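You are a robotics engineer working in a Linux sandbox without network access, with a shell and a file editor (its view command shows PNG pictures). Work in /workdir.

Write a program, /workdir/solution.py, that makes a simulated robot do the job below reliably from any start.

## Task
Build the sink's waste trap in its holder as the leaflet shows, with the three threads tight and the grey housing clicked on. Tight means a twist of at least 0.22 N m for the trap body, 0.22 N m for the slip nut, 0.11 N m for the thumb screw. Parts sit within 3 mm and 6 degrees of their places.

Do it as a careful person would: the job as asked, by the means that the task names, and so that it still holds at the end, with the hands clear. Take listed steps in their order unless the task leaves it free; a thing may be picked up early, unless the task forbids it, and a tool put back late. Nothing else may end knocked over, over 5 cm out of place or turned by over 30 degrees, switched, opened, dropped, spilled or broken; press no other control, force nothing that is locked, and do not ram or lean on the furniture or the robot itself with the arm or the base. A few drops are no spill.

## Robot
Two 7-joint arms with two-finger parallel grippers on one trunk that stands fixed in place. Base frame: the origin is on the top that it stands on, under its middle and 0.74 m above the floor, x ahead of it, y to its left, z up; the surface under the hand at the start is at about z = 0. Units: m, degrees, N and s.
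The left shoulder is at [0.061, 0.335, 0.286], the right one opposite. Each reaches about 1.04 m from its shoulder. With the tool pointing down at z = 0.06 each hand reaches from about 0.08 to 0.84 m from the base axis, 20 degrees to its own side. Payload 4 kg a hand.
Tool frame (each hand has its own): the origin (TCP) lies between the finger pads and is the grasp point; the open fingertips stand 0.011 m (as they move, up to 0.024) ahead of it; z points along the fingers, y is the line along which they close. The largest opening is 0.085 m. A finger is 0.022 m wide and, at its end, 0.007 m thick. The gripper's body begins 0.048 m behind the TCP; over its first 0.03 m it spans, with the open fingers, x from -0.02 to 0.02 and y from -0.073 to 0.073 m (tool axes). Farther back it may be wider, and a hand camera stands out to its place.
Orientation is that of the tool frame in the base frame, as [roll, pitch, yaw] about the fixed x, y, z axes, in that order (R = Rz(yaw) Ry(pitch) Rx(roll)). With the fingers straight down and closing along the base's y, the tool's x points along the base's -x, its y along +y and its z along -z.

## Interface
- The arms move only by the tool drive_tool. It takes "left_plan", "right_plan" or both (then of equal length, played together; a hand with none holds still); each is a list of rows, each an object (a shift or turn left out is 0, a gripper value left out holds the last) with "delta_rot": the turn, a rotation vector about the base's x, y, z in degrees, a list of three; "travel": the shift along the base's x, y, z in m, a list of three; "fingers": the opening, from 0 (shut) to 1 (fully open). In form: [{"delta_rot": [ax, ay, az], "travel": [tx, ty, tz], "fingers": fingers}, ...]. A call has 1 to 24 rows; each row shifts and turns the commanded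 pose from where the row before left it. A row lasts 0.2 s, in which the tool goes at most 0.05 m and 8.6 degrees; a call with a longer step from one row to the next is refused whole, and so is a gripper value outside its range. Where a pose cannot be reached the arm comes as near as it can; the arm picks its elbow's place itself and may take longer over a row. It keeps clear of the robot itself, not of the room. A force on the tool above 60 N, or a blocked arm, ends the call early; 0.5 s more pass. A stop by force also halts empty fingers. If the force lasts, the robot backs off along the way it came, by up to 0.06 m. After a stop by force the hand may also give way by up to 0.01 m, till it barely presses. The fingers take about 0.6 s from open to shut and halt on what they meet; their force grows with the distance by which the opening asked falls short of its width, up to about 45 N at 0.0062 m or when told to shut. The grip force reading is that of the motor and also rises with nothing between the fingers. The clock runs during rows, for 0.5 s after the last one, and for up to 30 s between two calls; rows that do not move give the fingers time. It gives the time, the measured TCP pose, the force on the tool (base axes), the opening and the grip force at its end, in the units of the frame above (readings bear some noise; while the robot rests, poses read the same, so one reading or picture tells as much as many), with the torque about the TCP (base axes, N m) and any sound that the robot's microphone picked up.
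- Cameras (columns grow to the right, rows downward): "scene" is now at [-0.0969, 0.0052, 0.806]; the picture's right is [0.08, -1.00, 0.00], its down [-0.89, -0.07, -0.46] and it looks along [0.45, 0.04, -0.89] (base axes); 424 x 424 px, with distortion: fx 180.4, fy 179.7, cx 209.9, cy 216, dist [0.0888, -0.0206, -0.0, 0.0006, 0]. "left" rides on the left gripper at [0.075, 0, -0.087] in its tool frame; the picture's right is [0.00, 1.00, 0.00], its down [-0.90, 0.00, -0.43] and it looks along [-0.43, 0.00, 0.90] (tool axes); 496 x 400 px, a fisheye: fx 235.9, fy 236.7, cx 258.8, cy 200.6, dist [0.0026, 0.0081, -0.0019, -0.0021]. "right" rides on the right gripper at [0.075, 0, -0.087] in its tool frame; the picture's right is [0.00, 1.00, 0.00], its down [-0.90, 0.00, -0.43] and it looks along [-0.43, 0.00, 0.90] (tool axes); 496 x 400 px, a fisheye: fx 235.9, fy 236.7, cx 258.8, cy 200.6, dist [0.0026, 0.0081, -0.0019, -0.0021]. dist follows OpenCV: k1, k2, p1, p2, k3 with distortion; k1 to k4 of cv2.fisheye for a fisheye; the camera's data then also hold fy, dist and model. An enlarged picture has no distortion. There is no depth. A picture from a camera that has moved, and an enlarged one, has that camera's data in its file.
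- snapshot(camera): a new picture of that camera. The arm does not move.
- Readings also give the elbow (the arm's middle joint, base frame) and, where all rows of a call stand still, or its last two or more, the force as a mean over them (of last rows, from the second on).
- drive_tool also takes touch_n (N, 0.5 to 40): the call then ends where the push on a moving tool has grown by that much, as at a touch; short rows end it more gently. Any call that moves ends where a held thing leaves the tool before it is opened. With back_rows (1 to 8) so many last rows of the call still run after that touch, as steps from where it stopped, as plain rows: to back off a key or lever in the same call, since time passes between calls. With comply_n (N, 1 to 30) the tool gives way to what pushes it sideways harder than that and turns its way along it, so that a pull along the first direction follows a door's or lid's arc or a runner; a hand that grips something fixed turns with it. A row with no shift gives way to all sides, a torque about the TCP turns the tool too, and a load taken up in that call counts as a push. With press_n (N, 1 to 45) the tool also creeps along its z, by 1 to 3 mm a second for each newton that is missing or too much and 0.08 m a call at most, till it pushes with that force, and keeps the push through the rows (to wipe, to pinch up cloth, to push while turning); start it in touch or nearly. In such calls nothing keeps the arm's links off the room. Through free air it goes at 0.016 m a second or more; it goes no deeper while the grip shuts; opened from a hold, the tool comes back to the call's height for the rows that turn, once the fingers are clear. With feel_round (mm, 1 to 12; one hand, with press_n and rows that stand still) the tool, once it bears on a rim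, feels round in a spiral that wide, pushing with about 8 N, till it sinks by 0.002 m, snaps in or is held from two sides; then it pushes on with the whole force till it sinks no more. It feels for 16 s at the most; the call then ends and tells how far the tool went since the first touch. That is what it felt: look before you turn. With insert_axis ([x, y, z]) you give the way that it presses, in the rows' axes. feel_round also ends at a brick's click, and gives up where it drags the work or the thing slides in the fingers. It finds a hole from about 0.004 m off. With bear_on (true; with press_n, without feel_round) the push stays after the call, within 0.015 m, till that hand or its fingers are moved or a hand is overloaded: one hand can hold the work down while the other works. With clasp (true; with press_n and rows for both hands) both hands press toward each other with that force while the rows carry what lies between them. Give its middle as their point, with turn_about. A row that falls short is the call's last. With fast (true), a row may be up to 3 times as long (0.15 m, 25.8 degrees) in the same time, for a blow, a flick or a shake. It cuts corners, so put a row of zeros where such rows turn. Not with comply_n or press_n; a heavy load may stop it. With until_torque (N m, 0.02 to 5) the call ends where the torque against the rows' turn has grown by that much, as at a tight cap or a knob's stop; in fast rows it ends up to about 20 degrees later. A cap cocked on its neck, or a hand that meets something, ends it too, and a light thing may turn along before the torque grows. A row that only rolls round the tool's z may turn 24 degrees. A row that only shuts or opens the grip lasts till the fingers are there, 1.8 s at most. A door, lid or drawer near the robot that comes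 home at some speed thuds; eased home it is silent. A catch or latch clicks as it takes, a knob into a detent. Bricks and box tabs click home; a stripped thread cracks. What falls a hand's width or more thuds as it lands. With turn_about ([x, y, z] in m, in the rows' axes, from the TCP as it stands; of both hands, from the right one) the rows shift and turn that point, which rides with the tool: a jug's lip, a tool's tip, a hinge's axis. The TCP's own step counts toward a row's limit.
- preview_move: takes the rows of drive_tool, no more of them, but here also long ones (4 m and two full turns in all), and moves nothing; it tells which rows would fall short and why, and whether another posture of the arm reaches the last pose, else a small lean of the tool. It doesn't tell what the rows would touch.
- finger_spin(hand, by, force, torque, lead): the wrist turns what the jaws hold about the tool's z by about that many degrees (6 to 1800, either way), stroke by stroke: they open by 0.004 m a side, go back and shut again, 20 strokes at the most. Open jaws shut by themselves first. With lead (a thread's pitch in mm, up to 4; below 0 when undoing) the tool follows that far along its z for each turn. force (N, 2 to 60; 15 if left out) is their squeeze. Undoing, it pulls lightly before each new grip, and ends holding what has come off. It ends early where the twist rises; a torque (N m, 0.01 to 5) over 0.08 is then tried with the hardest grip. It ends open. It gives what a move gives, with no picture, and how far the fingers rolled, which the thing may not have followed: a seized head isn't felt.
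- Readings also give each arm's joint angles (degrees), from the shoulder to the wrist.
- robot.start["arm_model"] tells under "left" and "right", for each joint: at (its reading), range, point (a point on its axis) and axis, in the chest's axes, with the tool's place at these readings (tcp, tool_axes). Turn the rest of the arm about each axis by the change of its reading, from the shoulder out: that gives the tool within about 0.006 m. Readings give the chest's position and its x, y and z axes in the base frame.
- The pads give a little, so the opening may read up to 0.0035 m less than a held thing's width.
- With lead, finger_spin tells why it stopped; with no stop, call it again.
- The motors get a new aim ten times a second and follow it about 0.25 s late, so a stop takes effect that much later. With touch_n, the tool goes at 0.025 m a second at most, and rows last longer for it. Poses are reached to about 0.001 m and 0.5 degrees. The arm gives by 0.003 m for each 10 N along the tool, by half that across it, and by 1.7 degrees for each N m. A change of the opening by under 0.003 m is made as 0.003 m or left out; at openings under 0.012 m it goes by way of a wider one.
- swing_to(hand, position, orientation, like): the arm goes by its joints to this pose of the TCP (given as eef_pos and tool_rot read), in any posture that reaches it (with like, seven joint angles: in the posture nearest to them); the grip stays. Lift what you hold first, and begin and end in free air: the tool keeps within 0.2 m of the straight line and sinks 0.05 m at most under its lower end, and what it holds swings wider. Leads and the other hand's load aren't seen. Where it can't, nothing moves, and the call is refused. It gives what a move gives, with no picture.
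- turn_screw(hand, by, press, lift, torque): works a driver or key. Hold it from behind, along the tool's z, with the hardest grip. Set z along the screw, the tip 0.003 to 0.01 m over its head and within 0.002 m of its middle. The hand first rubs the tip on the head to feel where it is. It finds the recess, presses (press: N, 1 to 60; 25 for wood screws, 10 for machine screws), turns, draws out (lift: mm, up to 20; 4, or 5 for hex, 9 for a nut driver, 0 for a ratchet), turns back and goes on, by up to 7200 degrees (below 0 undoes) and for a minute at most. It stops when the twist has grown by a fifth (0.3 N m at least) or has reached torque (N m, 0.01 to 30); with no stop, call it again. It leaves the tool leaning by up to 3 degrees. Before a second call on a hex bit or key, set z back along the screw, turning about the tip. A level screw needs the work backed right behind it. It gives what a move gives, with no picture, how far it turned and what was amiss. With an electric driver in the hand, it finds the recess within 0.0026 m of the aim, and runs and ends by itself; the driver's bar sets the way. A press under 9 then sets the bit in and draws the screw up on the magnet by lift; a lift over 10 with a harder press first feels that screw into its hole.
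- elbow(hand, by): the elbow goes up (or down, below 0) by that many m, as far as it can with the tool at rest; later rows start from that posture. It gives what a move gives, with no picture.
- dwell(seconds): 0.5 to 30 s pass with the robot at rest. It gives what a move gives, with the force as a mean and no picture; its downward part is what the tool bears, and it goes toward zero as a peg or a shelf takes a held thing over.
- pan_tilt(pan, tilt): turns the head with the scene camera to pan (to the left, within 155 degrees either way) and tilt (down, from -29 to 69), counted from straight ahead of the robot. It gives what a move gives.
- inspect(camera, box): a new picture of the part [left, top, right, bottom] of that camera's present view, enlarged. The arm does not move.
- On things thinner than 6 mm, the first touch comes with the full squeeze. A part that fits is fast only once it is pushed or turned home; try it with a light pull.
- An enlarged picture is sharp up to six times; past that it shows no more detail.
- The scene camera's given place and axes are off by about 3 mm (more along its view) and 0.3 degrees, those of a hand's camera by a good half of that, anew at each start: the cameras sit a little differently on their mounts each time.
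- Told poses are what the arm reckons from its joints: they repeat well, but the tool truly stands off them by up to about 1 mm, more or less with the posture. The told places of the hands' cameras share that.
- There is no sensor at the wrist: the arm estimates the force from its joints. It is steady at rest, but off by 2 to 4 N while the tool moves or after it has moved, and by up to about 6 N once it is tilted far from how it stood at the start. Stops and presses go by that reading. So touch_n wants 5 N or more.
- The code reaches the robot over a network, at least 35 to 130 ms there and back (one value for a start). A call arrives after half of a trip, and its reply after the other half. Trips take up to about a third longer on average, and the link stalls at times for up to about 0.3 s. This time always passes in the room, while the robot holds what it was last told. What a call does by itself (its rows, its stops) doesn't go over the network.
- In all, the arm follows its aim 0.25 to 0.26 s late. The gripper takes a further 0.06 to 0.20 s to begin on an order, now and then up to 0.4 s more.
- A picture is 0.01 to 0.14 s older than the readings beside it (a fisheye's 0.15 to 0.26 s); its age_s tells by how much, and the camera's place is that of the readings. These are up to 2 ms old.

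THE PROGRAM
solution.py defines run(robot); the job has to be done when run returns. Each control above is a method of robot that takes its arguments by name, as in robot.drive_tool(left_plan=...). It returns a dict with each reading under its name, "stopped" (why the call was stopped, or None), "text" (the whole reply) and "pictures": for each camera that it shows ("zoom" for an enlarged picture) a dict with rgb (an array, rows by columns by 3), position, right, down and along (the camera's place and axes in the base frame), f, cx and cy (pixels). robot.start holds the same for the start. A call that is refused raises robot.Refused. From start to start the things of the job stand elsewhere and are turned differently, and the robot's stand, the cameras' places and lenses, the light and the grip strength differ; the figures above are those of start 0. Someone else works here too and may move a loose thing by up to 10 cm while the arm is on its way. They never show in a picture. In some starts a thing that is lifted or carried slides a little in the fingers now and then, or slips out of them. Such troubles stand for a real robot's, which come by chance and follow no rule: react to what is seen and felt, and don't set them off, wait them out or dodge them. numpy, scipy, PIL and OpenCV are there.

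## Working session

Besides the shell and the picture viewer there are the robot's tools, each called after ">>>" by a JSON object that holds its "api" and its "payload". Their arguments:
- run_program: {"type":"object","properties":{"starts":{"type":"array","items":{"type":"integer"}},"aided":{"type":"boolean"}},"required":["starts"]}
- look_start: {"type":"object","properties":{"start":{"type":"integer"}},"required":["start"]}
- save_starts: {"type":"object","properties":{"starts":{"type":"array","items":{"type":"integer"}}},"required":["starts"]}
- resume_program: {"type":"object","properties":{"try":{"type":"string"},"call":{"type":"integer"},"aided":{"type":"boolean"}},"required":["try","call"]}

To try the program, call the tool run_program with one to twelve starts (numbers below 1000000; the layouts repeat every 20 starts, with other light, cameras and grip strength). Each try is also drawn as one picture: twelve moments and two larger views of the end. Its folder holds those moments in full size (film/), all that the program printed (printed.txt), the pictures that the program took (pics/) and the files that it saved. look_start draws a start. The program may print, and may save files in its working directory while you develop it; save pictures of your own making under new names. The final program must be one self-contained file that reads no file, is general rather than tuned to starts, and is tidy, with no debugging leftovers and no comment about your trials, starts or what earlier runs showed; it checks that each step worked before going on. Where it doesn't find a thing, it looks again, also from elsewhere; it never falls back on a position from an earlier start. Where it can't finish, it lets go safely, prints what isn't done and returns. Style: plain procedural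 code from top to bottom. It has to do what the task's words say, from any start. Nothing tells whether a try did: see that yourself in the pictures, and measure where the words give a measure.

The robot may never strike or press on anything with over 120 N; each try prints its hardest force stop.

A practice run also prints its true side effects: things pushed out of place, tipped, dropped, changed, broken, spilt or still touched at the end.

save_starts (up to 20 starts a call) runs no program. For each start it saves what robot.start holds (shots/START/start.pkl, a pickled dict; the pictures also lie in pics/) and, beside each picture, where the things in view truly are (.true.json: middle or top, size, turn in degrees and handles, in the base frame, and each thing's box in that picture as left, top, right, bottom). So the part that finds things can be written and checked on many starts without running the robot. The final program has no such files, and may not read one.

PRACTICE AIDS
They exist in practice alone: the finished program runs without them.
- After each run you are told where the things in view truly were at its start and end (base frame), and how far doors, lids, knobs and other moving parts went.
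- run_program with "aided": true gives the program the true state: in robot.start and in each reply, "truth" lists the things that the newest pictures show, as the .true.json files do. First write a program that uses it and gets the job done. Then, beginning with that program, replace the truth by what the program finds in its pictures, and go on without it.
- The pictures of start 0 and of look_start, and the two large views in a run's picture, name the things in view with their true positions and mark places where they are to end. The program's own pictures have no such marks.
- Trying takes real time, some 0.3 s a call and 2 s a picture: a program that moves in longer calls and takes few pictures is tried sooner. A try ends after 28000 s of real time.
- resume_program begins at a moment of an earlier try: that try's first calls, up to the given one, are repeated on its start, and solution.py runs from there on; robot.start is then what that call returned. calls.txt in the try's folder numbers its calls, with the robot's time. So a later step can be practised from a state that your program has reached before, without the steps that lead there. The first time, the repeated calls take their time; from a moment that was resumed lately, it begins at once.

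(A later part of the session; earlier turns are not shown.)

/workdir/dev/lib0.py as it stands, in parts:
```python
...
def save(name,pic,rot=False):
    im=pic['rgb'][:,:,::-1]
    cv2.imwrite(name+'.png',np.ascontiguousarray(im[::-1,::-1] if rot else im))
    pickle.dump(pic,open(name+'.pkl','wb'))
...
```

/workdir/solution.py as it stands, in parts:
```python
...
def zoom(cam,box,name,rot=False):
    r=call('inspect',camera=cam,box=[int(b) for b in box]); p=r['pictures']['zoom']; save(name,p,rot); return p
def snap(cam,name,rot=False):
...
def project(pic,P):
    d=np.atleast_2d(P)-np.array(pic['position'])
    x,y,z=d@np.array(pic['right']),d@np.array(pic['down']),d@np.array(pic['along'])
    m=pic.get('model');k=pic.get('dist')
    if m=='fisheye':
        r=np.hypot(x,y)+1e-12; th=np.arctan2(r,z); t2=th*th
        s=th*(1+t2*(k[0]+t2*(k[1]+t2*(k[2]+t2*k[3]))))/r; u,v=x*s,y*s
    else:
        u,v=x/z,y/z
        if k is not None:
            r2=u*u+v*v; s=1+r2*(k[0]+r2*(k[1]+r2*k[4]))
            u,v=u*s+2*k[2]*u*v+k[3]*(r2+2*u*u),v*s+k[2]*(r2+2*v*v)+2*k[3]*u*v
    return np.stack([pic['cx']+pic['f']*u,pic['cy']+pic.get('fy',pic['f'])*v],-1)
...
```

View /workdir/pics/m1.png

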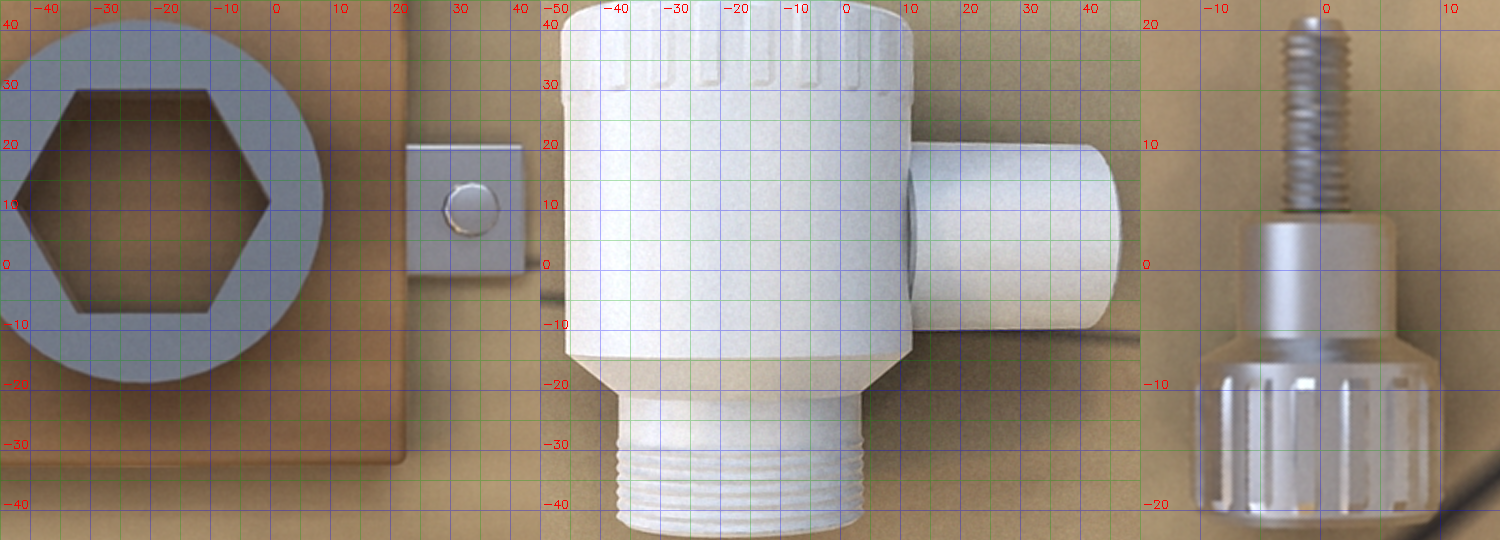

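```bash
cd /workdir
cat > dev/p1.py <<'E'
"""Builds the waste trap in its holder, in the order of the leaflet.

Every part is a solid of revolution whose edges are fitted to the pictures: first in the
head camera, then from straight above in a hand camera, and again while it is held.
Lengths are in m and angles in degrees; the parts' profiles are in mm.
"""
import cv2
import numpy as np
from scipy import ndimage
from scipy.spatial.transform import Rotation

HANDS = ('left', 'right')
SIDE = {'left': 1, 'right': -1}
X, Y, Z = np.eye(3)
MM = 0.001

job = {}


class Setback(Exception):
    """A move or a step did not come off."""


# ---------------------------------------------------------------- poses

def turn(axis, degrees=1.0):
    return Rotation.from_rotvec(np.asarray(axis, float) * degrees, degrees=True).as_matrix()


def unit(v):
    return v / (np.linalg.norm(v, axis=-1, keepdims=True) + 1e-12)


def norm(v):
    return float(np.linalg.norm(v))


def wrap(angle, period=360.0):
    return (angle + period / 2) % period - period / 2


def heading(v):
    return float(np.degrees(np.arctan2(v[1], v[0])))


def angle_between(a, b):
    return float(np.degrees(np.arccos(np.clip(unit(a) @ unit(b), -1, 1))))


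def frame(position=(0, 0, 0), axes=np.eye(3)):
    pose = np.eye(4)
    pose[:3, :3], pose[:3, 3] = axes, position
    return pose


def apply(pose, points):
    return np.asarray(points) @ pose[:3, :3].T + pose[:3, 3]


def shifted(pose, shift):
    return frame(pose[:3, 3] + shift, pose[:3, :3])


def inverse(pose):
    return frame(-pose[:3, :3].T @ pose[:3, 3], pose[:3, :3].T)


def aligning(a, b):
    """The smallest turn that takes direction a to direction b."""
    return turn(unit(np.cross(a, b)), angle_between(a, b))


def downward(yaw, pitch=0.0):
    """Tool axes with the fingers down, leaning by pitch to the camera's side."""
    return turn(Z, yaw) @ turn(Y, -pitch) @ np.diag([-1.0, 1.0, -1.0])


# ---------------------------------------------------------------- the robot's body

UPPER_ARM, FOREARM, WRIST = 0.4208, 0.3143, 0.3096
JOINT_LIMITS = np.array([168, 120, 168, 141, 168, 112, 166])
CAMERA_MOUNT = np.array([0.075, 0.0, -0.087])


def shoulder(hand):
    return np.array([0.06, 0.33 * SIDE[hand], 0.2857])


def joint_signs(hand):
    s = SIDE[hand]
    return np.array([-s, 1, s, 1, s, 1, s])


def about_z(degrees):
    c, s = np.cos(np.radians(degrees)), np.sin(np.radians(degrees))
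    return np.array([[c, -s, 0], [s, c, 0], [0, 0, 1]])


def about_y(degrees):
    c, s = np.cos(np.radians(degrees)), np.sin(np.radians(degrees))
    return np.array([[c, 0, s], [0, 1, 0], [-s, 0, c]])


def forward(hand, joints):
    """Elbow, wrist and tool pose at these joint angles."""
    a = joints * joint_signs(hand)
    upper = about_z(a[0]) @ about_y(a[1]) @ about_z(a[2])
    lower = upper @ about_y(a[3])
    axes = lower @ about_z(a[4]) @ about_y(a[5]) @ about_z(a[6] + 180)
    elbow = shoulder(hand) + UPPER_ARM * upper[:, 2]
    wrist = elbow + FOREARM * lower[:, 2]
    return elbow, wrist, frame(wrist + WRIST * axes[:, 2], axes)


def ball_joint(axes):
    """Both sets of z-y-z angles that give these axes."""
    first = heading(axes[:, 2])
    bend = angle_between(axes[:, 2], Z)
    last = heading((about_y(-bend) @ about_z(-first) @ axes)[:, 0])
    return np.array([first, bend, last]), wrap(np.array([first + 180, -bend, last + 180]))


def solve_arm(hand, pose, swivel=0.0, near=None):
    """Joint angles for a tool pose, the elbow swivelled from straight up; None if out of reach."""
    reach = pose[:3, 3] - WRIST * pose[:3, 2] - shoulder(hand)
    cosine = (reach @ reach - UPPER_ARM ** 2 - FOREARM ** 2) / (2 * UPPER_ARM * FOREARM)
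    if not -1 < cosine < 0.96:
        return None
    bend = np.degrees(np.arccos(cosine))
    lead = heading([UPPER_ARM + FOREARM * cosine, FOREARM * np.sqrt(1 - cosine ** 2)])
    upper = about_z(heading(reach)) @ about_y(angle_between(reach, Z) - lead)
    if swivel:
        upper = turn(unit(reach), swivel) @ upper
    rest = (upper @ about_y(bend)).T @ pose[:3, :3] @ about_z(180)
    near = np.zeros(7) if near is None else near
    options = [np.r_[a, bend, b] * joint_signs(hand)
               for a in ball_joint(upper) for b in ball_joint(rest)]
    options = [q for q in options if (np.abs(q) < JOINT_LIMITS).all()]
    weights = np.array([0.5, 1, 2, 1, 2, 1, 0.5])
    return min(options, key=lambda q: weights @ np.abs(q - near), default=None)


def tip_reach(width):
    """How far the fingertips stand ahead of the TCP at this opening."""
    return 0.011 + 0.93 * (np.sqrt(0.05715 ** 2 - (width / 2 - 0.005) ** 2) - 0.043)


def gripper_balls(width):
    """The gripper with its cameras as balls (x, y, z, radius) in the tool's frame."""
    tip, half = tip_reach(width), width / 2
    balls = [(0, 0, -z, 0.039) for z in (0.125, 0.15, 0.175)]
    balls += [(0, y, -z, 0.021) for y in (-0.02, 0, 0.02) for z in (0.071, 0.09)]
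    balls += [(0.082, 0, -0.099, 0.019), (0.055, 0, -0.112, 0.010)]
    balls += [(-0.040, y, -z, 0.016) for y in (-0.007, 0.007) for z in (0.094, 0.11)]
    balls += [(0.062, y, -0.15, 0.021) for y in (-0.028, 0, 0.028)]
    for s in (-1, 1):
        for x in (-0.0075, 0, 0.0075):
            balls += [(x, s * (half + 0.004), tip - 0.004, 0.004)]
        for x in (-0.0045, 0.0045):
            balls += [(x, s * (half + 0.007), tip - z, 0.007) for z in (0.013, 0.023, 0.033)]
        knuckle = np.array([0, s * (half + 0.021), tip - 0.052, 0.013])
        hinge = np.array([0, s * 0.058, -0.068 - 0.2 * width, 0.013])
        balls += [knuckle + (hinge - knuckle) * k for k in (0, 0.33, 0.67, 1)]
        balls += [(0, s * (half + 0.006), tip - 0.048, 0.010)]
    return np.array(balls, float)


def placed(pose, balls):
    return np.c_[apply(pose, balls[:, :3]), balls[:, 3]]


def rod(a, b, radius):
    count = int(norm(np.subtract(b, a)) / (0.7 * radius)) + 2
    return np.c_[np.linspace(a, b, count), np.full(count, radius)]


def arm_balls(hand, joints):
    elbow, wrist, tool = forward(hand, joints)
    start = shoulder(hand) + 0.3 * (elbow - shoulder(hand))
    return np.vstack([rod(start, elbow, 0.062), rod(elbow, wrist, 0.055),
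                      rod(wrist, apply(tool, [0, 0, -0.2]), 0.045)])


def fixed_posts():
    """The arms' bases and the head's pole as upright cylinders (x, y, radius, top)."""
    return np.array([(0.06, 0.33, 0.048, 0.34), (0.06, -0.33, 0.048, 0.34),
                     (-0.10, 0.0, 0.04, 0.92), (-0.06, 0.0, 0.055, 0.06), (0.0, 0.0, 0.036, 0.06)])


def gap_to_posts(balls, posts):
    low, high = balls[:, :2].min(0) - 0.15, balls[:, :2].max(0) + 0.15
    posts = posts[((posts[:, :2] > low) & (posts[:, :2] < high)).all(1)]
    if not len(posts):
        return 0.1
    side = np.hypot(balls[:, :1] - posts[:, 0], balls[:, 1:2] - posts[:, 1]) - posts[:, 2]
    over = balls[:, 2:3] - posts[:, 3]
    apart = np.hypot(np.maximum(side, 0), np.maximum(over, 0)) + np.minimum(np.maximum(side, over), 0)
    return float((apart - balls[:, 3:4]).min())


def gap_to_balls(a, b):
    return float((np.linalg.norm(a[:, None, :3] - b[:, :3], axis=2) - a[:, 3:4] - b[:, 3]).min())


def other(hand):
    return HANDS[hand == 'left']


def body_balls(hand):
    """One arm with its gripper as it stands."""
    return np.vstack([arm_balls(hand, joints_of(hand)),
                      placed(tool_of(hand), gripper_balls(width_of(hand)))])


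def arm_gap(hand, joints, tool_balls, posts, idle):
    """The room that a posture leaves to the things, to the idle arm and to its own upper arm."""
    arm = arm_balls(hand, joints)
    elbow, _, tool = forward(hand, joints)
    ends = placed(tool, tool_balls)
    own = SIDE[hand] * posts[:, 1] == 0.33
    return min(gap_to_posts(ends, posts), gap_to_posts(arm, posts[~own]),
               gap_to_posts(arm[len(arm) // 2:], posts[own]),
               gap_to_balls(np.vstack([arm, ends]), idle),
               gap_to_balls(ends, rod(shoulder(hand), elbow, 0.055)))


# ---------------------------------------------------------------- readings and moves

def act(name, **arguments):
    try:
        reply = getattr(job['robot'], name)(**arguments)
    except job['robot'].Refused as reason:
        raise Setback(f'{name} was refused: {reason}')
    job['now'] = reply
    return reply


def tool_of(hand):
    now = job['now']
    axes = Rotation.from_euler('xyz', now[hand + '_tool_rot'], degrees=True).as_matrix()
    return frame(now[hand + '_eef_pos'], axes)


def joints_of(hand):
    return np.array(job['now'][hand + '_joint angles'], float)


def width_of(hand):
    return job['now'][hand + '_gripper_width']


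def force_on(hand):
    return np.array(job['now'][hand + '_wrist_force'])


def drive(hand, rows, **options):
    return act('drive_tool', **{hand + '_plan': rows}, **options)


def move(hand, pose, step=0.03, rest=0, **options):
    """Goes to a pose in a straight line; gives the reason if it was stopped."""
    now = tool_of(hand)
    shift = pose[:3, 3] - now[:3, 3]
    twist = Rotation.from_matrix(pose[:3, :3] @ now[:3, :3].T).as_rotvec(degrees=True)
    count = int(max(norm(shift) / step, norm(twist) / 7)) + 1
    rows = [{'travel': (shift / count).tolist(), 'delta_rot': (twist / count).tolist()}] * count
    rows += [{'travel': [0, 0, 0]}] * rest
    for first in range(0, len(rows), 24):
        stopped = drive(hand, rows[first:first + 24], **options)['stopped']
        if stopped:
            return stopped
    return None


def settle(hand, pose, within=0.3 * MM, step=0.02):
    """Goes to a pose in free air and corrects until the reading agrees."""
    for attempt in range(5):
        now = tool_of(hand)
        error = pose[:3, 3] - now[:3, 3]
        if norm(error * [1, 1, 0.7]) < within and norm(pose[:3, :3] - now[:3, :3]) < 0.008:
            return
        aim = shifted(pose, -0.3 * error) if norm(error) < 1.5 * MM else pose
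        stopped = move(hand, aim, step, rest=3)
        if stopped:
            raise Setback(f'the hand was stopped: {stopped}')
    if norm(pose[:3, 3] - tool_of(hand)[:3, 3]) > 3 * MM:
        raise Setback('the hand did not get to its place')


def set_fingers(hand, width):
    drive(hand, [{'fingers': float(np.clip(width / 0.085, 0, 1))}])


def swing(hand, joints, pose=None):
    pose = forward(hand, joints)[2] if pose is None else pose
    angles = Rotation.from_matrix(pose[:3, :3]).as_euler('xyz', degrees=True)
    stopped = act('swing_to', hand=hand, position=pose[:3, 3].tolist(),
                  orientation=angles.tolist(), like=joints.tolist())['stopped']
    if stopped:
        raise Setback(f'the arm was stopped: {stopped}')

E
cat > dev/p2.py <<'E'

# ---------------------------------------------------------------- pictures

def view_of(picture, camera):
    """A picture with its camera's pose, corrected by what is known of the mount."""
    told = frame(picture['position'], np.array([picture[k] for k in ('right', 'down', 'along')], float).T)
    told[:3, :3] = Rotation.from_matrix(told[:3, :3]).as_matrix()
    return {'told': told, 'pose': told @ job['mount'][camera], 'camera': camera,
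            'f': np.array([picture['f'], picture.get('fy', picture['f'])], float),
            'middle': np.array([picture['cx'], picture['cy']], float),
            'model': picture.get('model'), 'dist': picture.get('dist'),
            'rgb': np.asarray(picture['rgb'], np.float32)}


def project(view, points):
    local = (points - view['pose'][:3, 3]) @ view['pose'][:3, :3]
    flat, depth, k = local[..., :2], local[..., 2:], view['dist']
    if view['model'] == 'fisheye':
        spread = np.linalg.norm(flat, axis=-1, keepdims=True) + 1e-12
        a = np.arctan2(spread, depth)
        flat = flat / spread * a * (1 + k[0] * a ** 2 + k[1] * a ** 4 + k[2] * a ** 6 + k[3] * a ** 8)
    else:
        flat = flat / np.maximum(depth, 1e-3)
        if k is not None:
            r2 = np.minimum((flat ** 2).sum(-1, keepdims=True), 3.0)
            flat = flat * (1 + k[0] * r2 + k[1] * r2 ** 2)
    return view['middle'] + view['f'] * flat


def in_picture(view, pixels, margin=2):
    height, width = view['rgb'].shape[:2]
    return ((pixels >= margin) & (pixels < (width - 1 - margin, height - 1 - margin))).all(-1)


def sample(image, pixels):
    flat = pixels.reshape(-1, 2).astype(np.float32)
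    padded = np.resize(flat, (len(flat) // 1000 + 1, 1000, 2))
    values = cv2.remap(image, padded, None, cv2.INTER_LINEAR, borderMode=cv2.BORDER_REPLICATE)
    return values.reshape(-1, *image.shape[2:])[:len(flat)].reshape(*pixels.shape[:-1], *image.shape[2:])


def pixels_per_mm(view, point):
    return view['f'][0] * MM / max(0.02, (point - view['pose'][:3, 3]) @ view['pose'][:3, 2])


def enlarge(camera, points, wide=None):
    """An enlarged picture that holds these points."""
    if wide is None:
        wide = job['lens'][camera]
        wide = dict(wide, pose=tool_of(camera) @ wide['on_tool'] @ job['mount'][camera])
    pixels = project(wide, np.asarray(points))
    size = np.array(wide['rgb'].shape[1::-1])
    half = min(max(np.ptp(pixels, axis=0).max() / 2, size[0] / 12), size.min() / 2 - 1)
    middle = np.clip((pixels.min(0) + pixels.max(0)) / 2, half, size - 1 - half)
    box = [int(round(v)) for v in (*(middle - half), *(middle + half))]
    return view_of(act('inspect', camera=camera, box=box)['pictures']['zoom'], camera)


def around(point, radius):
    return np.asarray(point) + radius * np.vstack([np.eye(3), -np.eye(3)])


# ---------------------------------------------------------------- edges of the parts

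def solid(profile, faint=(), pose=np.eye(4)):
    """A solid of revolution from its (radius, height) corners, counter-clockwise, in mm."""
    corners = np.array(profile, float)
    cells = np.zeros((int(corners[:, 1].max() * 5) + 4, int(corners[:, 0].max() * 5) + 4), np.uint8)
    cv2.fillPoly(cells, [np.round(corners * 5).astype(np.int32)], 1, offset=(0, 1))
    cells = cv2.erode(cells, cv2.getStructuringElement(cv2.MORPH_CROSS, (5, 5)))
    rims = [c * MM for i, c in enumerate(corners) if i not in faint and c[0] > 0]
    return {'corners': corners * MM, 'cells': cells.astype(bool), 'rims': rims, 'pose': pose}


def within_solid(body, points):
    column = (np.hypot(points[..., 0], points[..., 1]) * 5000 + 0.5).astype(int)
    row = (points[..., 2] * 5000 + 1.5).astype(int)
    rows, columns = body['cells'].shape
    return body['cells'][np.clip(row, 0, rows - 1), np.minimum(column, columns - 1)]


def ring_points(radius, height, count):
    a = np.arange(count) * 2 * np.pi / count
    return (np.c_[radius * np.cos(a), radius * np.sin(a), np.full(count, height)],
            np.c_[-np.sin(a), np.cos(a), np.zeros(count)])


def line_points(a, b, spacing):
    count = int(norm(b - a) / spacing) + 1
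    share = (np.arange(count)[:, None] + 0.5) / count
    return a + share * (b - a), np.tile(unit(b - a), (count, 1))


def solid_edges(body, eye, spacing):
    """Points and directions along a solid's rims and along its outline as seen from eye."""
    edges = [ring_points(r, z, int(2 * np.pi * r / spacing) + 6) for r, z in body['rims']]
    for (r0, z0), (r1, z1) in zip(body['corners'], np.roll(body['corners'], -1, 0)):
        if z1 - z0 < 2 * MM or min(r0, r1) == 0:
            continue
        cosine = (r0 + (r0 - r1) / (z1 - z0) * (z0 - eye[2])) / (norm(eye[:2]) + 1e-9)
        if abs(cosine) < 0.95:
            for side in (-1, 1):
                out = about_z(heading(eye) + side * np.degrees(np.arccos(cosine)))[:, 0]
                edges.append(line_points(r0 * out + z0 * Z, r1 * out + z1 * Z, spacing / 1.5))
    return edges


def finger_boxes(hand):
    """The fingers as boxes (pose, half sizes) that hide things from the cameras."""
    tool, half = tool_of(hand), width_of(hand) / 2
    tip = tip_reach(2 * half)
    boxes = [((0, s * (half + 0.0075), tip - 0.02), (0.012, 0.008, 0.021)) for s in (-1, 1)]
    boxes += [((0, s * (half + 0.014), tip - 0.06), (0.02, 0.017, 0.024)) for s in (-1, 1)]
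    boxes += [((0, 0, -0.07), (0.024, 0.05, 0.022))]
    return [(tool @ frame(middle), np.array(size)) for middle, size in boxes]


def unhidden(points, eye, things, boxes):
    """Which points can be seen from eye past these (name, pose) things and boxes."""
    seen = np.ones(len(points), bool)
    steps = np.r_[0.6:6:0.6, 6:110:1.5] * MM
    rays = points[:, None] + unit(eye - points)[:, None] * steps[:, None]
    for name, pose in things:
        for body in SOLIDS[name]:
            seen &= ~within_solid(body, apply(inverse(pose @ body['pose']), rays)).any(1)
    for pose, size in boxes:
        start, end = apply(inverse(pose), points), apply(inverse(pose), eye)
        way = end - start + 1e-9
        near, far = (-size - start) / way, (size - start) / way
        enter, leave = np.minimum(near, far).max(1), np.maximum(near, far).min(1)
        seen &= ~((enter < leave) & (leave > 0) & (enter < 1))
    return seen


def visible_edges(view, name, pose, others=(), boxes=(), spacing=1.5 * MM):
    """The part's edges that the view shows, as points and directions in the part's frame."""
    eye = view['pose'][:3, 3]
    points, ways = [], []
    for body in SOLIDS[name]:
        for p, w in solid_edges(body, apply(inverse(pose @ body['pose']), eye), spacing):
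            points.append(apply(body['pose'], p))
            ways.append(w @ body['pose'][:3, :3].T)
    for a, b in STRAIGHT_EDGES.get(name, ()):
        p, w = line_points(a, b, spacing)
        points.append(p)
        ways.append(w)
    points, ways = np.vstack(points), np.vstack(ways)
    world = apply(pose, points)
    seen = in_picture(view, project(view, world))
    seen[seen] = unhidden(world[seen], eye, [(name, pose), *others], boxes)
    return points[seen], ways[seen]


def edge_normals(view, pose, points, ways):
    pixels = project(view, apply(pose, points))
    along = unit(project(view, apply(pose, points + 0.1 * MM * ways)) - pixels)
    return pixels, np.c_[-along[:, 1], along[:, 0]]


def gradients(view, blur):
    """Products of the picture's colour gradients, in units of their usual size."""
    blur = round(max(blur, 0.8) * 3) / 3
    if blur not in view:
        image = cv2.GaussianBlur(np.sqrt(view['rgb'] + 8), (0, 0), blur)
        gx, gy = cv2.Scharr(image, cv2.CV_32F, 1, 0), cv2.Scharr(image, cv2.CV_32F, 0, 1)
        products = np.dstack([(gx * gx).sum(2), (gx * gy).sum(2), (gy * gy).sum(2)])
        usual = np.percentile(products[::3, ::3, 0] + products[::3, ::3, 2], 40)
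        view[blur] = products / np.float32(usual + (0.35 / blur) ** 2)
    return view[blur]


def edge_strength(products, pixels, normals):
    """How much more the picture changes across the given edges than along them."""
    xx, xy, yy = np.moveaxis(sample(products, pixels), -1, 0)
    nx, ny = normals[..., 0], normals[..., 1]
    across = np.maximum(xx * nx * nx + 2 * xy * nx * ny + yy * ny * ny, 0)
    return np.maximum(np.sqrt(across) - 1.5 * np.sqrt(np.maximum(xx + yy - across, 0)), 0)


def best_shift(view, name, pose, shifts, blur, others=(), boxes=()):
    """The shifted pose whose edges match the picture best, and that match from 0 to 1."""
    points, ways = visible_edges(view, name, pose, others, boxes, 3 * MM)
    if len(points) < 12:
        return 0.0, pose
    normals = edge_normals(view, pose, points, ways)[1]
    products = gradients(view, blur * pixels_per_mm(view, pose[:3, 3]))
    pixels = project(view, apply(pose, points) + shifts[:, None])
    strength = edge_strength(products, pixels, normals) * in_picture(view, pixels)
    scores = (strength / (strength + 5)).mean(1)
    return float(scores.max()), shifted(pose, shifts[scores.argmax()])


def lattice(first, second, reach, step):
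    """Shifts along two directions, up to reach."""
    a, b = np.meshgrid(*[np.arange(-int(reach / step), int(reach / step) + 1) * step] * 2)
    inside = np.hypot(a, b) <= reach * 1.05
    return a[inside][:, None] * first + b[inside][:, None] * second


def edge_peaks(view, pixels, normals, span, scale):
    """Along each normal, the offsets in pixels at which the picture has an edge, with weights."""
    offsets = np.arange(-span, span + 0.1, 0.5)
    along = np.c_[normals[:, 1], -normals[:, 0]]
    products = gradients(view, 0.12 * scale)
    lines = pixels[:, None] + offsets[:, None] * normals[:, None]
    strength = np.mean([edge_strength(products, lines + s * scale * along[:, None], normals[:, None])
                        for s in (-0.4, 0, 0.4)], 0) * in_picture(view, lines)
    before, here, after = strength[:, :-2], strength[:, 1:-1], strength[:, 2:]
    peak = (here > before) & (here >= after) & (here > 1.2)
    exact = offsets[1:-1] + 0.25 * (after - before) / np.maximum(2 * here - before - after, 1e-6)
    weights = peak * here ** 2 / (here ** 2 + 25)
    best = np.argsort(-weights, axis=1)[:, :8]
    return np.take_along_axis(exact * peak, best, 1), np.take_along_axis(weights, best, 1)


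def nudged(pose, change, pivot):
    """A pose shifted by change[:3] and turned by change[3:] about pivot."""
    axes = turn(change[3:])
    return frame(pivot + axes @ (pose[:3, 3] - pivot) + change[:3], axes @ pose[:3, :3])


def solve_edges(rates, offsets, weights, widths, stiffness):
    """The change of the unknowns that lays the edges on the peaks, from wide to narrow."""
    change = np.zeros(rates.shape[1])
    for width in np.repeat(widths, 6, 0):
        miss = offsets - (rates @ change)[:, None]
        share = weights * np.exp(-0.5 * (miss / width[..., None]) ** 2)
        total = share.sum(1) + 1e-9
        trust = total / (total + 0.1) / width ** 2
        aim = (share * offsets).sum(1) / total
        change = np.linalg.solve(rates.T @ (rates * trust[:, None]) + stiffness, rates.T @ (trust * aim))
    return change, total / (total + 0.1)


def refine(view, name, pose, freedoms, others=(), boxes=(), slack=1.0):
    """Fits the pose to the edges along the given freedoms; gives the share that matched and the pose."""
    quality = 0.0
    for width in (slack, slack / 2.5, 0.25):
        points, ways = visible_edges(view, name, pose, others, boxes)
        if len(points) < 20:
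            return 0.0, pose
        pivot = apply(pose, points.mean(0) * Z)
        scale = pixels_per_mm(view, pivot)
        pixels, normals = edge_normals(view, pose, points, ways)
        rates = np.array([((project(view, apply(nudged(pose, 0.1 * f, pivot), points)) - pixels)
                           * normals).sum(1) * 10 for f in freedoms]).T
        offsets, weights = edge_peaks(view, pixels, normals, max(3.0, (2.5 * width + 0.5) * scale), scale)
        widths = np.maximum(np.geomspace(width, max(width / 2.5, 0.18), 4) * scale, 0.6)
        change, matched = solve_edges(rates, offsets, weights, widths, 0.5 * np.eye(len(freedoms)))
        pose, quality = nudged(pose, change @ np.array(freedoms), pivot), float(matched.mean())
    return quality, pose


def slides(*directions):
    return [np.r_[d * MM, 0, 0, 0] for d in directions]


def tilts(*axes):
    return [np.r_[0, 0, 0, a * 2.0] for a in axes]

E
cat > dev/p3.py <<'E'

# ---------------------------------------------------------------- the parts

def polygon_edges(corners):
    corners = np.array(corners, float) * MM
    return list(zip(corners, np.roll(corners, -1, 0)))


OUTLET = frame([0, 0, 0.0375], turn(Y, 90))
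SOLIDS = {
    'holder': [solid([(22, 15), (30, 15), (30, 25), (22, 25)], faint=(0, 1, 3))],
    'cup': [solid([(0, 0), (19, 0), (19, 11.5), (23.5, 11.5), (27, 17), (28, 24), (28, 46), (24.5, 46),
                   (24.6, 61), (23.7, 62), (22.2, 62), (21.4, 61.2), (21.4, 16), (0, 16)],
                  faint=(1, 2, 3, 4, 5, 12))],
    'seal': [solid([(25.9, 0), (27.2, 0), (28.2, 1.1), (28.2, 2.5), (27.2, 3.6), (25.9, 3.6), (24.9, 2.5),
                    (24.9, 1.1)], faint=(0, 1, 4, 5))],
    'tube': [solid([(13, 0), (15.7, 0), (15.7, 60), (13, 60)])],
    'body': [solid([(25, 0), (28.3, 0), (28.3, 55), (20, 62), (20, 82), (16.3, 82), (16.3, 58), (25, 52)],
                   faint=(6, 7)),
             solid([(12.5, 27), (15.3, 27), (15.3, 61), (12.5, 61)], faint=(0, 1), pose=OUTLET)],
    'pipe': [solid([(12.8, 0), (15.8, 0), (15.8, 79), (15.8, 95), (15, 96), (13.6, 96), (12.8, 95)])],
    'washer': [solid([(16.2, 0), (19.6, 0), (19.6, 6), (16.2, 6)])],
    'nut': [solid([(20.3, 0), (24.7, 0), (24.6, 22.5), (23.1, 24), (17.2, 24), (16.3, 23.2), (16.3, 20.5),
                   (20.3, 20.5)], faint=(7,))],
    'housing': [solid([(16, 0), (20, 0), (20, 20), (28.5, 34), (28.5, 43), (22.8, 43), (22.8, 46), (20, 46),
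                       (16, 25)], faint=(2, 8)),
                solid([(3, 22), (6.3, 22), (6.3, 36), (3, 36)], faint=(0, 1))],
    'gasket': [solid([(23.2, 0), (28.6, 0), (28.6, 4.5), (23.2, 4.5)])],
    'strainer': [solid([(3.5, 0), (17, 0), (19.5, 9), (29.2, 9), (29.2, 11), (19.2, 12), (15, 2), (3.5, 2)],
                       faint=(0, 2))],
    'screw': [solid([(0, 0), (2.8, 0), (2.8, 16), (6.3, 16), (6.3, 26), (10, 28.5), (10, 40), (9, 41), (0, 41)])],
}
STRAIGHT_EDGES = {
    'holder': polygon_edges([about_z(30 + 60 * k) @ [21.2, 0, 25] for k in range(6)]),
}

E
cat > dev/dbg.py <<'E'

import pickle
np.set_printoptions(precision=4, suppress=True, linewidth=170)
def begin(robot):
    job.update(robot=robot, now=robot.start, mount={c: np.eye(4) for c in (*HANDS, 'scene')}, lens={})
    for hand in HANDS:
        lens = view_of(robot.start['pictures'][hand], hand)
        lens['on_tool'] = inverse(tool_of(hand)) @ lens['told']
        job['lens'][hand] = lens
def keep(name, view):
    v = {k: x for k, x in view.items() if isinstance(k, str)}; v['rgb'] = v['rgb'].astype(np.uint8)
    v['now'] = {k: x for k, x in job['now'].items() if k not in ('pictures', 'text')}
    pickle.dump(v, open(name + '.pkl', 'wb'))
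def load(f):
    v = pickle.load(open(f, 'rb')); v['rgb'] = v['rgb'].astype(np.float32); return v
def brief(h, tag=''):
    r = job['now']
    print(tag, 't', r['t'], h[0], r[h+'_eef_pos'], 'F', r[h+'_wrist_force'], 'M', r[h+'_moment'], 'w', r[h+'_gripper_width'], r[h+'_gripper_force'], r['stopped'] or '', r.get('sound', ''))
def overlay(view, items, scale=1):
    im = cv2.resize(np.ascontiguousarray(view['rgb'][:, :, ::-1]).astype(np.uint8), None, fx=scale, fy=scale, interpolation=cv2.INTER_CUBIC)
    for name, pose, others, boxes in items:
        p, w = visible_edges(view, name, pose, others, boxes, 2 * MM)
        for u in (project(view, apply(pose, p)) + .5) * scale - .5: cv2.circle(im, tuple(int(round(x * 8)) for x in u), 6, (0, 255, 0), -1, cv2.LINE_AA, 3)
    return im
E
cat > dev/e7.py <<'E'
def go(hand,pose):
    q=solve_arm(hand,pose,near=joints_of(hand))
    if q is None: print('noik'); return False
    swing(hand,q,pose); drive(hand,[{}]*3); return True
def run(robot):
    begin(robot); T={t['name']:np.array(t['centre']) for t in robot.start['truth']}
    H=np.array([0.349,-0.0495,0.025])
    park={h:np.array([-75,10,0,95,0,75,0.]) for h in HANDS}
    for h in HANDS: swing(h,park[h]); print(joints_of(h),tool_of(h)[:3,3],forward(h,park[h])[2][:3,3])
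    for h in HANDS:
        k=0
        for yaw,pitch,hh,dx in [(0,0,.14,0),(90,0,.14,0),(-90,0,.14,0),(180,0,.16,0),(0,0,.28,0),(180,0,.28,0),(0,0,.12,.075),(0,0,.22,.1),(0,25,.2,.15),(60*-SIDE[h],35,.2,.15),(0,-15,.2,0),(90,0,.2,.1),(-90,0,.2,.1)]:
            R=downward(yaw,pitch); cam=H+[0,0,hh]-about_z(yaw)@[dx,0,0]
            p=cam-R@CAMERA_MOUNT
            if p[2]<0.1: p[2]=0.13
            if go(h,frame(p,R)): keep(f'cal_{h}_{k:02d}',enlarge(h,around(H,.038)))
            k+=1
        names=['inlet pipe','slip nut','waste housing','cup seal','pipe washer','waste gasket'] if h=='left' else ['trap cup','dip tube','waste strainer','trap body','thumb screw']
        for n in names:
            c=T[n]
            for k,(yaw,pitch,hh,dx) in enumerate([(0,0,.2,0),(0,0,.2,.12),(-60*SIDE[h],25,.2,.18)]):
                R=downward(yaw,pitch); cam=c+[0,0,hh+c[2]]-about_z(yaw)@[dx,0,0]
                if go(h,frame(cam-R@CAMERA_MOUNT,R)): keep(f'{n.split()[1]}_{k}',enlarge(h,around(c,.055 if n in('trap body','inlet pipe') else .04)))
        if h=='left':
            R=downward(-150,25); go(h,frame([.2,.2,.25],R)); keep('pole',view_of(act('snapshot',camera=h)['pictures'][h],h))
        swing(h,park[h])
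E
cat > dev/build.sh <<'E'
#!/bin/bash
# build.sh [extra files...]
cd /workdir/dev; cat p[0-9].py "$@" > ../solution.py; cat p[0-9].py dbg.py > core.py; python3 -m py_compile ../solution.py
E
chmod +x dev/build.sh; dev/build.sh dbg.py e7.py
```

```text
(no output)
```

>>> {"api": "run_program", "payload": {"starts": [0], "aided": true}}

```text
start 0: the program crashed; ended at 25 s after 5 calls; force stops 0; side effects: none; picture: runs/009_start0/film.png
truly, at the start (base frame, m): trap cup middle [0.138, -0.062, 0.031], turned -163.0 degrees; cup seal middle [0.265, 0.089, 0.011], turned -92.0 degrees; dip tube middle [0.24, -0.087, 0.03], turned 105.0 degrees; inlet pipe middle [0.341, 0.14, 0.048], turned -9.0 degrees; pipe washer middle [0.35, 0.086, 0.012], turned -92.0 degrees; waste gasket middle [0.435, 0.083, 0.011], turned -92.0 degrees; waste strainer middle [0.439, -0.132, 0.006], turned 93.0 degrees; trap body middle [0.347, -0.256, 0.025], turned -86.0 degrees; slip nut middle [0.173, 0.11, 0.012], turned 148.0 degrees; waste housing middle [0.451, 0.243, 0.023], turned -177.0 degrees; thumb screw middle [0.226, 0.011, 0.01], turned -39.0 degrees; trap leaflet middle [0.614, 0.012, 0.133], turned -88.0 degrees; seal rest middle [0.35, 0.086, 0.005], turned -92.0 degrees; soap grate middle [0.378, -0.355, 0.007], turned -86.0 degrees; short flask middle [0.438, -0.435, 0.04], turned -90.0 degrees; screw block middle [0.288, 0.265, 0.011], turned -90.0 degrees
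truly, at the end (base frame, m): trap cup middle [0.138, -0.062, 0.031], turned -163.0 degrees; cup seal middle [0.265, 0.089, 0.011], turned -92.0 degrees; dip tube middle [0.24, -0.087, 0.03], turned 105.0 degrees; inlet pipe middle [0.341, 0.14, 0.048], turned -9.0 degrees; pipe washer middle [0.35, 0.086, 0.012], turned -92.0 degrees; waste gasket middle [0.435, 0.083, 0.011], turned -92.0 degrees; waste strainer middle [0.439, -0.132, 0.006], turned 93.0 degrees; trap body middle [0.347, -0.256, 0.025], turned -86.0 degrees; slip nut middle [0.173, 0.11, 0.012], turned 148.0 degrees; waste housing middle [0.451, 0.243, 0.023], turned -177.0 degrees; thumb screw middle [0.226, 0.011, 0.01], turned -39.0 degrees; trap leaflet middle [0.614, 0.012, 0.133], turned -88.0 degrees; seal rest middle [0.35, 0.086, 0.005], turned -92.0 degrees; soap grate middle [0.378, -0.355, 0.007], turned -86.0 degrees; stone stand middle [0.323, -0.632, 0.011], turned -90.0 degrees; screw block middle [0.288, 0.265, 0.011], turned -90.0 degrees
[-72.7   9.9   3.2  95.   -0.7  75.1   1.2] [0.1573 0.6942 0.3099] [0.1575 0.6938 0.3092]
[-72.5   9.9   3.2  95.1  -0.6  75.    1.1] [ 0.1574 -0.6935  0.3091] [ 0.1575 -0.6938  0.3092]
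Traceback (most recent call last):
  File "solution.py", line 637, in run
    if go(h,frame(p,R)): keep(f'cal_{h}_{k:02d}',enlarge(h,around(H,.038)))
       ~~^^^^^^^^^^^^^^
  File "solution.py", line 623, in go
    q=solve_arm(hand,pose,near=joints_of(hand))
                               ~~~~~~~~~^^^^^^
  File "solution.py", line 245, in joints_of
    return np.array(job['now'][hand + '_joint angles'], float)
                    ~~~~~~~~~~^^^^^^^^^^^^^^^^^^^^^^^^
KeyError: 'left_joint angles'
```

```bash
cd /workdir; python3 - <<'E'
s=open('dev/p1.py').read()
s=s.replace("    job['now'] = reply\n    return reply","    job['now'] = {**job['now'], **reply}\n    return reply")
open('dev/p1.py','w').write(s)
s=open('dev/dbg.py').read()
s=s.replace("r['stopped'] or '', r.get('sound', ''))","r['stopped'] or '', [l for l in r['text'].split('\\n') if ':' not in l or not l.startswith(('t:','left','right','chest','head'))])")
open('dev/dbg.py','w').write(s)
E
dev/build.sh dbg.py e7.py
```

```text
(no output)
```

>>> {"api": "run_program", "payload": {"starts": [0], "aided": true}}

```text
start 0: the program ran to its end; ended at 449 s after 157 calls; force stops 0; side effects: none; picture: runs/010_start0/film.png
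truly, at the start (base frame, m): trap cup middle [0.138, -0.062, 0.031], turned -163.0 degrees; cup seal middle [0.265, 0.089, 0.011], turned -92.0 degrees; dip tube middle [0.24, -0.087, 0.03], turned 105.0 degrees; inlet pipe middle [0.341, 0.14, 0.048], turned -9.0 degrees; pipe washer middle [0.35, 0.086, 0.012], turned -92.0 degrees; waste gasket middle [0.435, 0.083, 0.011], turned -92.0 degrees; waste strainer middle [0.439, -0.132, 0.006], turned 93.0 degrees; trap body middle [0.347, -0.256, 0.025], turned -86.0 degrees; slip nut middle [0.173, 0.11, 0.012], turned 148.0 degrees; waste housing middle [0.451, 0.243, 0.023], turned -177.0 degrees; thumb screw middle [0.226, 0.011, 0.01], turned -39.0 degrees; trap leaflet middle [0.614, 0.012, 0.133], turned -88.0 degrees; seal rest middle [0.35, 0.086, 0.005], turned -92.0 degrees; soap grate middle [0.378, -0.355, 0.007], turned -86.0 degrees; short flask middle [0.438, -0.435, 0.04], turned -90.0 degrees; screw block middle [0.288, 0.265, 0.011], turned -90.0 degrees
truly, at the end (base frame, m): trap cup middle [0.138, -0.062, 0.031], turned -163.0 degrees; cup seal middle [0.265, 0.089, 0.011], turned -92.0 degrees; dip tube middle [0.24, -0.087, 0.03], turned 105.0 degrees; inlet pipe middle [0.341, 0.14, 0.048], turned -9.0 degrees; pipe washer middle [0.35, 0.086, 0.012], turned -92.0 degrees; waste gasket middle [0.435, 0.083, 0.011], turned -92.0 degrees; waste strainer middle [0.439, -0.132, 0.006], turned 93.0 degrees; trap body middle [0.347, -0.256, 0.025], turned -86.0 degrees; slip nut middle [0.173, 0.11, 0.012], turned 148.0 degrees; waste housing middle [0.451, 0.243, 0.023], turned -177.0 degrees; thumb screw middle [0.226, 0.011, 0.01], turned -39.0 degrees; bamboo tray middle [0.308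, 0.75, 0.018], turned -90.0 degrees; stone stand middle [0.323, -0.632, 0.011], turned -90.0 degrees; black collar middle [0.258, -0.435, 0.013], turned -90.0 degrees; tall flask middle [0.438, -0.835, 0.055], turned -90.0 degrees; bristle head middle [0.443, -0.735, 0.023], turned -90.0 degrees
[-71.3  10.    4.9  95.   -1.1  75.2   1.5] [0.1574 0.6944 0.3095] [0.1575 0.6938 0.3092]
[-72.7   9.9   3.   95.2  -0.6  74.9   1. ] [ 0.1574 -0.6936  0.3091] [ 0.1575 -0.6938  0.3092]
noik
noik
noik
noik
noik
noik
noik
noik
noik
```

```bash
cd /workdir/dev; ls ../runs/010_start0/*.pkl | xargs -n1 basename | tr '\n' ' '; cat > c1.py <<'E'
from core import *
import glob, core
from scipy.optimize import least_squares
D='/workdir/runs/010_start0'
obs={}; ims=[]
for h in HANDS:
    obs[h]=[]
    for f in sorted(glob.glob(f'{D}/cal_{h}_*.pkl')):
        v=load(f); pose=frame([0.349,-0.0495,0],about_z(0))
        s,pose=best_shift(v,'holder',pose,lattice(X,Y,8*MM,MM),0.8)
        q,pose=refine(v,'holder',pose,slides(X,Y,Z)+tilts(X,Y,Z))
        pts,ways=visible_edges(v,'holder',pose); top=pts[:,2]>0.0249; pts,ways=pts[top],ways[top]
        px,n=edge_normals(v,pose,pts,ways); sc=pixels_per_mm(v,pose[:3,3])
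        off,w=edge_peaks(v,px,n,0.7*sc,sc); ok=w[:,0]>0.3
        obs[h].append((v,pts[ok],(px+n*off[:,:1])[ok],n[ok]))
        print(h,f[-6:-4],round(s,2),round(q,2),(pose[:3,3]*1000).round(2),round(heading(pose[:3,0]),2),ok.sum())
        ims.append(cv2.resize(overlay(v,[('holder',pose,(),())]),(260,260)))
def res(x,h,split=False):
    M=frame(x[:3]*MM,turn(x[3:6])); out=[]
    for v,pts,uv,n in obs[h]:
        v=dict(v,pose=v['told']@M,f=v['f']*(1+x[6]/100))
        r=np.hypot(pts[:,0],pts[:,1]); s=np.where(r>0.025,x[11]/30,x[12]/21.2)
        P=apply(frame(x[7:10]*MM,about_z(x[10])),np.c_[pts[:,:2]*s[:,None],pts[:,2]*0])
        out.append(((project(v,P)-uv)*n).sum(1)/pixels_per_mm(v,P[0]))
    return out if split else np.concatenate(out)
for h in HANDS:
  for fixf in (0,1):
    x0=np.array([0,0,0,0,0,0,0,349,-49.5,25,0,30,21.2])
    r=least_squares(lambda x:np.r_[res(x,h),x[6]*100*fixf],x0,loss='soft_l1',f_scale=0.1); print(h,r.x.round(2),[round(float(np.sqrt(np.mean(o**2))),2) for o in res(r.x,h,1)])
  np.save(f'mount0_{h}.npy',frame(r.x[:3]*MM,turn(r.x[3:6])))
E
python3 c1.py
```

```text
body_1.pkl body_2.pkl cal_left_00.pkl cal_left_01.pkl cal_left_02.pkl cal_left_03.pkl cal_left_04.pkl cal_left_05.pkl cal_left_06.pkl cal_left_07.pkl cal_left_08.pkl cal_left_09.pkl cal_left_10.pkl cal_left_11.pkl cal_left_12.pkl cal_right_00.pkl cal_right_01.pkl cal_right_02.pkl cal_right_03.pkl cal_right_04.pkl cal_right_05.pkl cal_right_06.pkl cal_right_07.pkl cal_right_08.pkl cal_right_10.pkl cal_right_11.pkl cal_right_12.pkl cup_0.pkl cup_1.pkl gasket_0.pkl gasket_1.pkl gasket_2.pkl housing_1.pkl housing_2.pkl nut_0.pkl nut_1.pkl pipe_0.pkl pipe_1.pkl pipe_2.pkl pole.pkl screw_0.pkl screw_1.pkl seal_0.pkl seal_1.pkl strainer_0.pkl strainer_1.pkl strainer_2.pkl tube_0.pkl tube_1.pkl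 washer_0.pkl washer_1.pkl left 00 0.74 0.88 [348.24 -49.87   2.25] 0.09 221
left 01 0.76 0.88 [347.82 -50.84   2.26] 0.11 221
left 02 0.77 0.88 [348.94 -50.27   2.32] 0.08 221
left 03 0.77 0.88 [348.68 -51.33   2.34] 0.09 221
left 04 0.72 0.89 [348.49 -49.99   2.77] 0.09 221
left 05 0.73 0.88 [348.16 -51.51   2.71] 0.46 221
left 06 0.71 0.89 [347.96 -49.74   2.14] 0.09 221
left 07 0.73 0.88 [348.   -49.75   2.33] 0.09 221
left 08 0.73 0.88 [346.55 -49.86   1.35] 0.16 221
left 09 0.7 0.89 [347.68 -48.09   1.35] 0.13 221
left 10 0.76 0.88 [348.86 -49.94   2.43] 0.06 221
left 11 0.74 0.89 [347.73 -51.12   2.07] 0.1 221
left 12 0.69 0.88 [349.3  -49.96   2.43] 0.09 221
right 00 0.75 0.87 [348.53 -48.67  -0.71] 0.03 221
right 01 0.74 0.87 [348.65 -49.28  -1.24] 0.03 221
right 02 0.76 0.87 [349.34 -48.67  -0.71] 0.01 221
right 03 0.76 0.87 [349.33 -49.16  -1.05] 0.01 221
right 04 0.73 0.87 [348.5  -49.07  -0.6 ] -0.04 221
right 05 0.72 0.87 [348.93 -48.95  -0.35] 0.02 221
right 06 0.71 0.87 [348.   -48.79  -1.1 ] -0.03 221
right 07 0.73 0.87 [348.17 -48.61  -0.91] -0.01 221
right 08 0.72 0.86 [347.52 -49.14  -1.71] 0.04 221
right 10 0.76 0.87 [348.62 -48.65  -0.74] 0.01 221
right 11 0.75 0.87 [348.94 -49.71  -1.42] 0.02 221
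right 12 0.72 0.87 [348.99 -48.19  -1.01] 0.03 220
left [ -0.47  -0.76   3.23   0.06  -0.08   0.08   0.17 348.46 -50.58  23.62   0.    29.96  21.4 ] [0.09, 0.04, 0.13, 0.09, 0.14, 0.28, 0.09, 0.06, 0.08, 0.08, 0.06, 0.07, 0.05]
left [ -0.48  -0.83   3.54   0.04  -0.08   0.08   0.   348.46 -50.58  23.6    0.    29.96  21.4 ] [0.08, 0.04, 0.12, 0.09, 0.12, 0.31, 0.09, 0.06, 0.08, 0.07, 0.06, 0.06, 0.06]
right [ -0.78   0.25   1.02   0.04   0.17  -0.03   0.29 348.88 -48.95  22.23   0.13  30.01  21.45] [0.07, 0.07, 0.1, 0.12, 0.19, 0.14, 0.08, 0.2, 0.22, 0.07, 0.12, 0.13]
right [ -0.82   0.1    1.53   0.     0.18  -0.02   0.   348.88 -48.95  22.22   0.13  30.01  21.45] [0.06, 0.08, 0.1, 0.11, 0.22, 0.12, 0.09, 0.22, 0.21, 0.08, 0.1, 0.14]
```

```bash
cd /workdir
cd dev; sed -i 's/solid(\[(22, 15), (30, 15), (30, 25), (22, 25)\]/solid([(22, 12), (30, 12), (30, 23), (22, 23)]/; s/\[21.2, 0, 25\]/[21.4, 0, 23]/' p3.py; ./build.sh; cat > c2.py <<'E'
from core import *
import glob
D='/workdir/runs/010_start0'
T={'cup':(.138,-.062,0),'tube':(.24,-.087,0),'pipe':(.341,.14,0),'nut':(.173,.11,0),'housing':(.451,.243,0),'strainer':(.439,-.132,0),'seal':(.265,.089,.009),'washer':(.35,.086,.009),'gasket':(.435,.083,.009)}
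ims=[]
for n in list(T)+['body','screw']:
    for f in sorted(glob.glob(f'{D}/{n}_?.pkl')):
        v=load(f); v['pose']=v['told']@np.load(f"mount0_{v['camera']}.npy")
        if n=='body':
            pose=frame([.388,-.238,.0283],about_z(184)@about_y(90)@about_z(-90)); pose=pose@frame(axes=about_z(0)); pose=min([pose@frame(axes=about_z(a)) for a in range(-180,180,2)],key=lambda p:norm(p[:3,0]-[0,-.98,-.2])); fr=slides(X,Y,Z)+tilts(X,Y,Z)
        elif n=='screw': pose=frame([.226+.016,.011-.013,.01],about_z(141)@about_y(90)); fr=slides(X,Y)+tilts(Z)
        else: pose=frame(T[n]); fr=slides(X,Y,Z)
        s,pose=best_shift(v,n,pose,lattice(X,Y,5*MM,MM),0.6)
        q,pose=refine(v,n,pose,fr)
        print(f[len(D)+1:-4],round(s,2),round(q,2),(pose[:3,3]*1000).round(1),end=' | ')
        if f[-5]!='0' and not(f[-5]=='2' and n in('gasket','strainer','housing')): ims.append(cv2.resize(overlay(v,[(n,pose,(),())],2),(400,400),interpolation=cv2.INTER_AREA))
    print()
ims=ims[:12]
cv2.imwrite('/workdir/pics/m1.png',np.vstack([np.hstack(ims[i:i+4]) for i in range(0,12,4)]))
E
python3 c2.py
```

```text
cup_0 0.69 0.74 [138.4 -61.5   0.6] | cup_1 0.62 0.64 [137.7 -61.3  -0.3] | 
tube_0 0.78 0.8 [240.8 -86.4   0. ] | tube_1 0.57 0.67 [239.7 -86.3   0.5] | 
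pipe_0 0.79 0.84 [341.4 139.5   2.7] | pipe_1 0.67 0.79 [339.5 139.5   3.5] | pipe_2 0.74 0.79 [339.9 141.3   3.1] | 
nut_0 0.79 0.84 [173.3 109.2   1.3] | nut_1 0.7 0.69 [172.9 109.5   1.3] | 
housing_1 0.54 0.64 [449.9 242.5   1.2] | housing_2 0.59 0.66 [450.  243.7   1.4] | 
strainer_0 0.65 0.75 [ 440.8 -131.7   -1.9] | strainer_1 0.8 0.81 [ 440.1 -131.4    0.6] | strainer_2 0.78 0.75 [ 443.3 -129.4   -3.5] | 
seal_0 0.77 0.83 [265.7  88.3  10.6] | seal_1 0.76 0.82 [264.5  88.   11.7] | 
washer_0 0.64 0.85 [350.5  85.   12.4] | washer_1 0.66 0.74 [348.5  85.1  11.9] | 
gasket_0 0.74 0.79 [435.4  82.2  11.1] | gasket_1 0.72 0.73 [433.9  82.3  11.1] | gasket_2 0.76 0.67 [434.2  84.   11.3] | 
body_1 0.57 0.66 [ 388.3 -235.6   28.2] | body_2 0.46 0.58 [ 389.5 -237.3   28.7] | 
screw_0 0.37 0.47 [242.5  -0.8  10. ] | screw_1 0.43 0.58 [241.9  -0.8  10. ] | 
```

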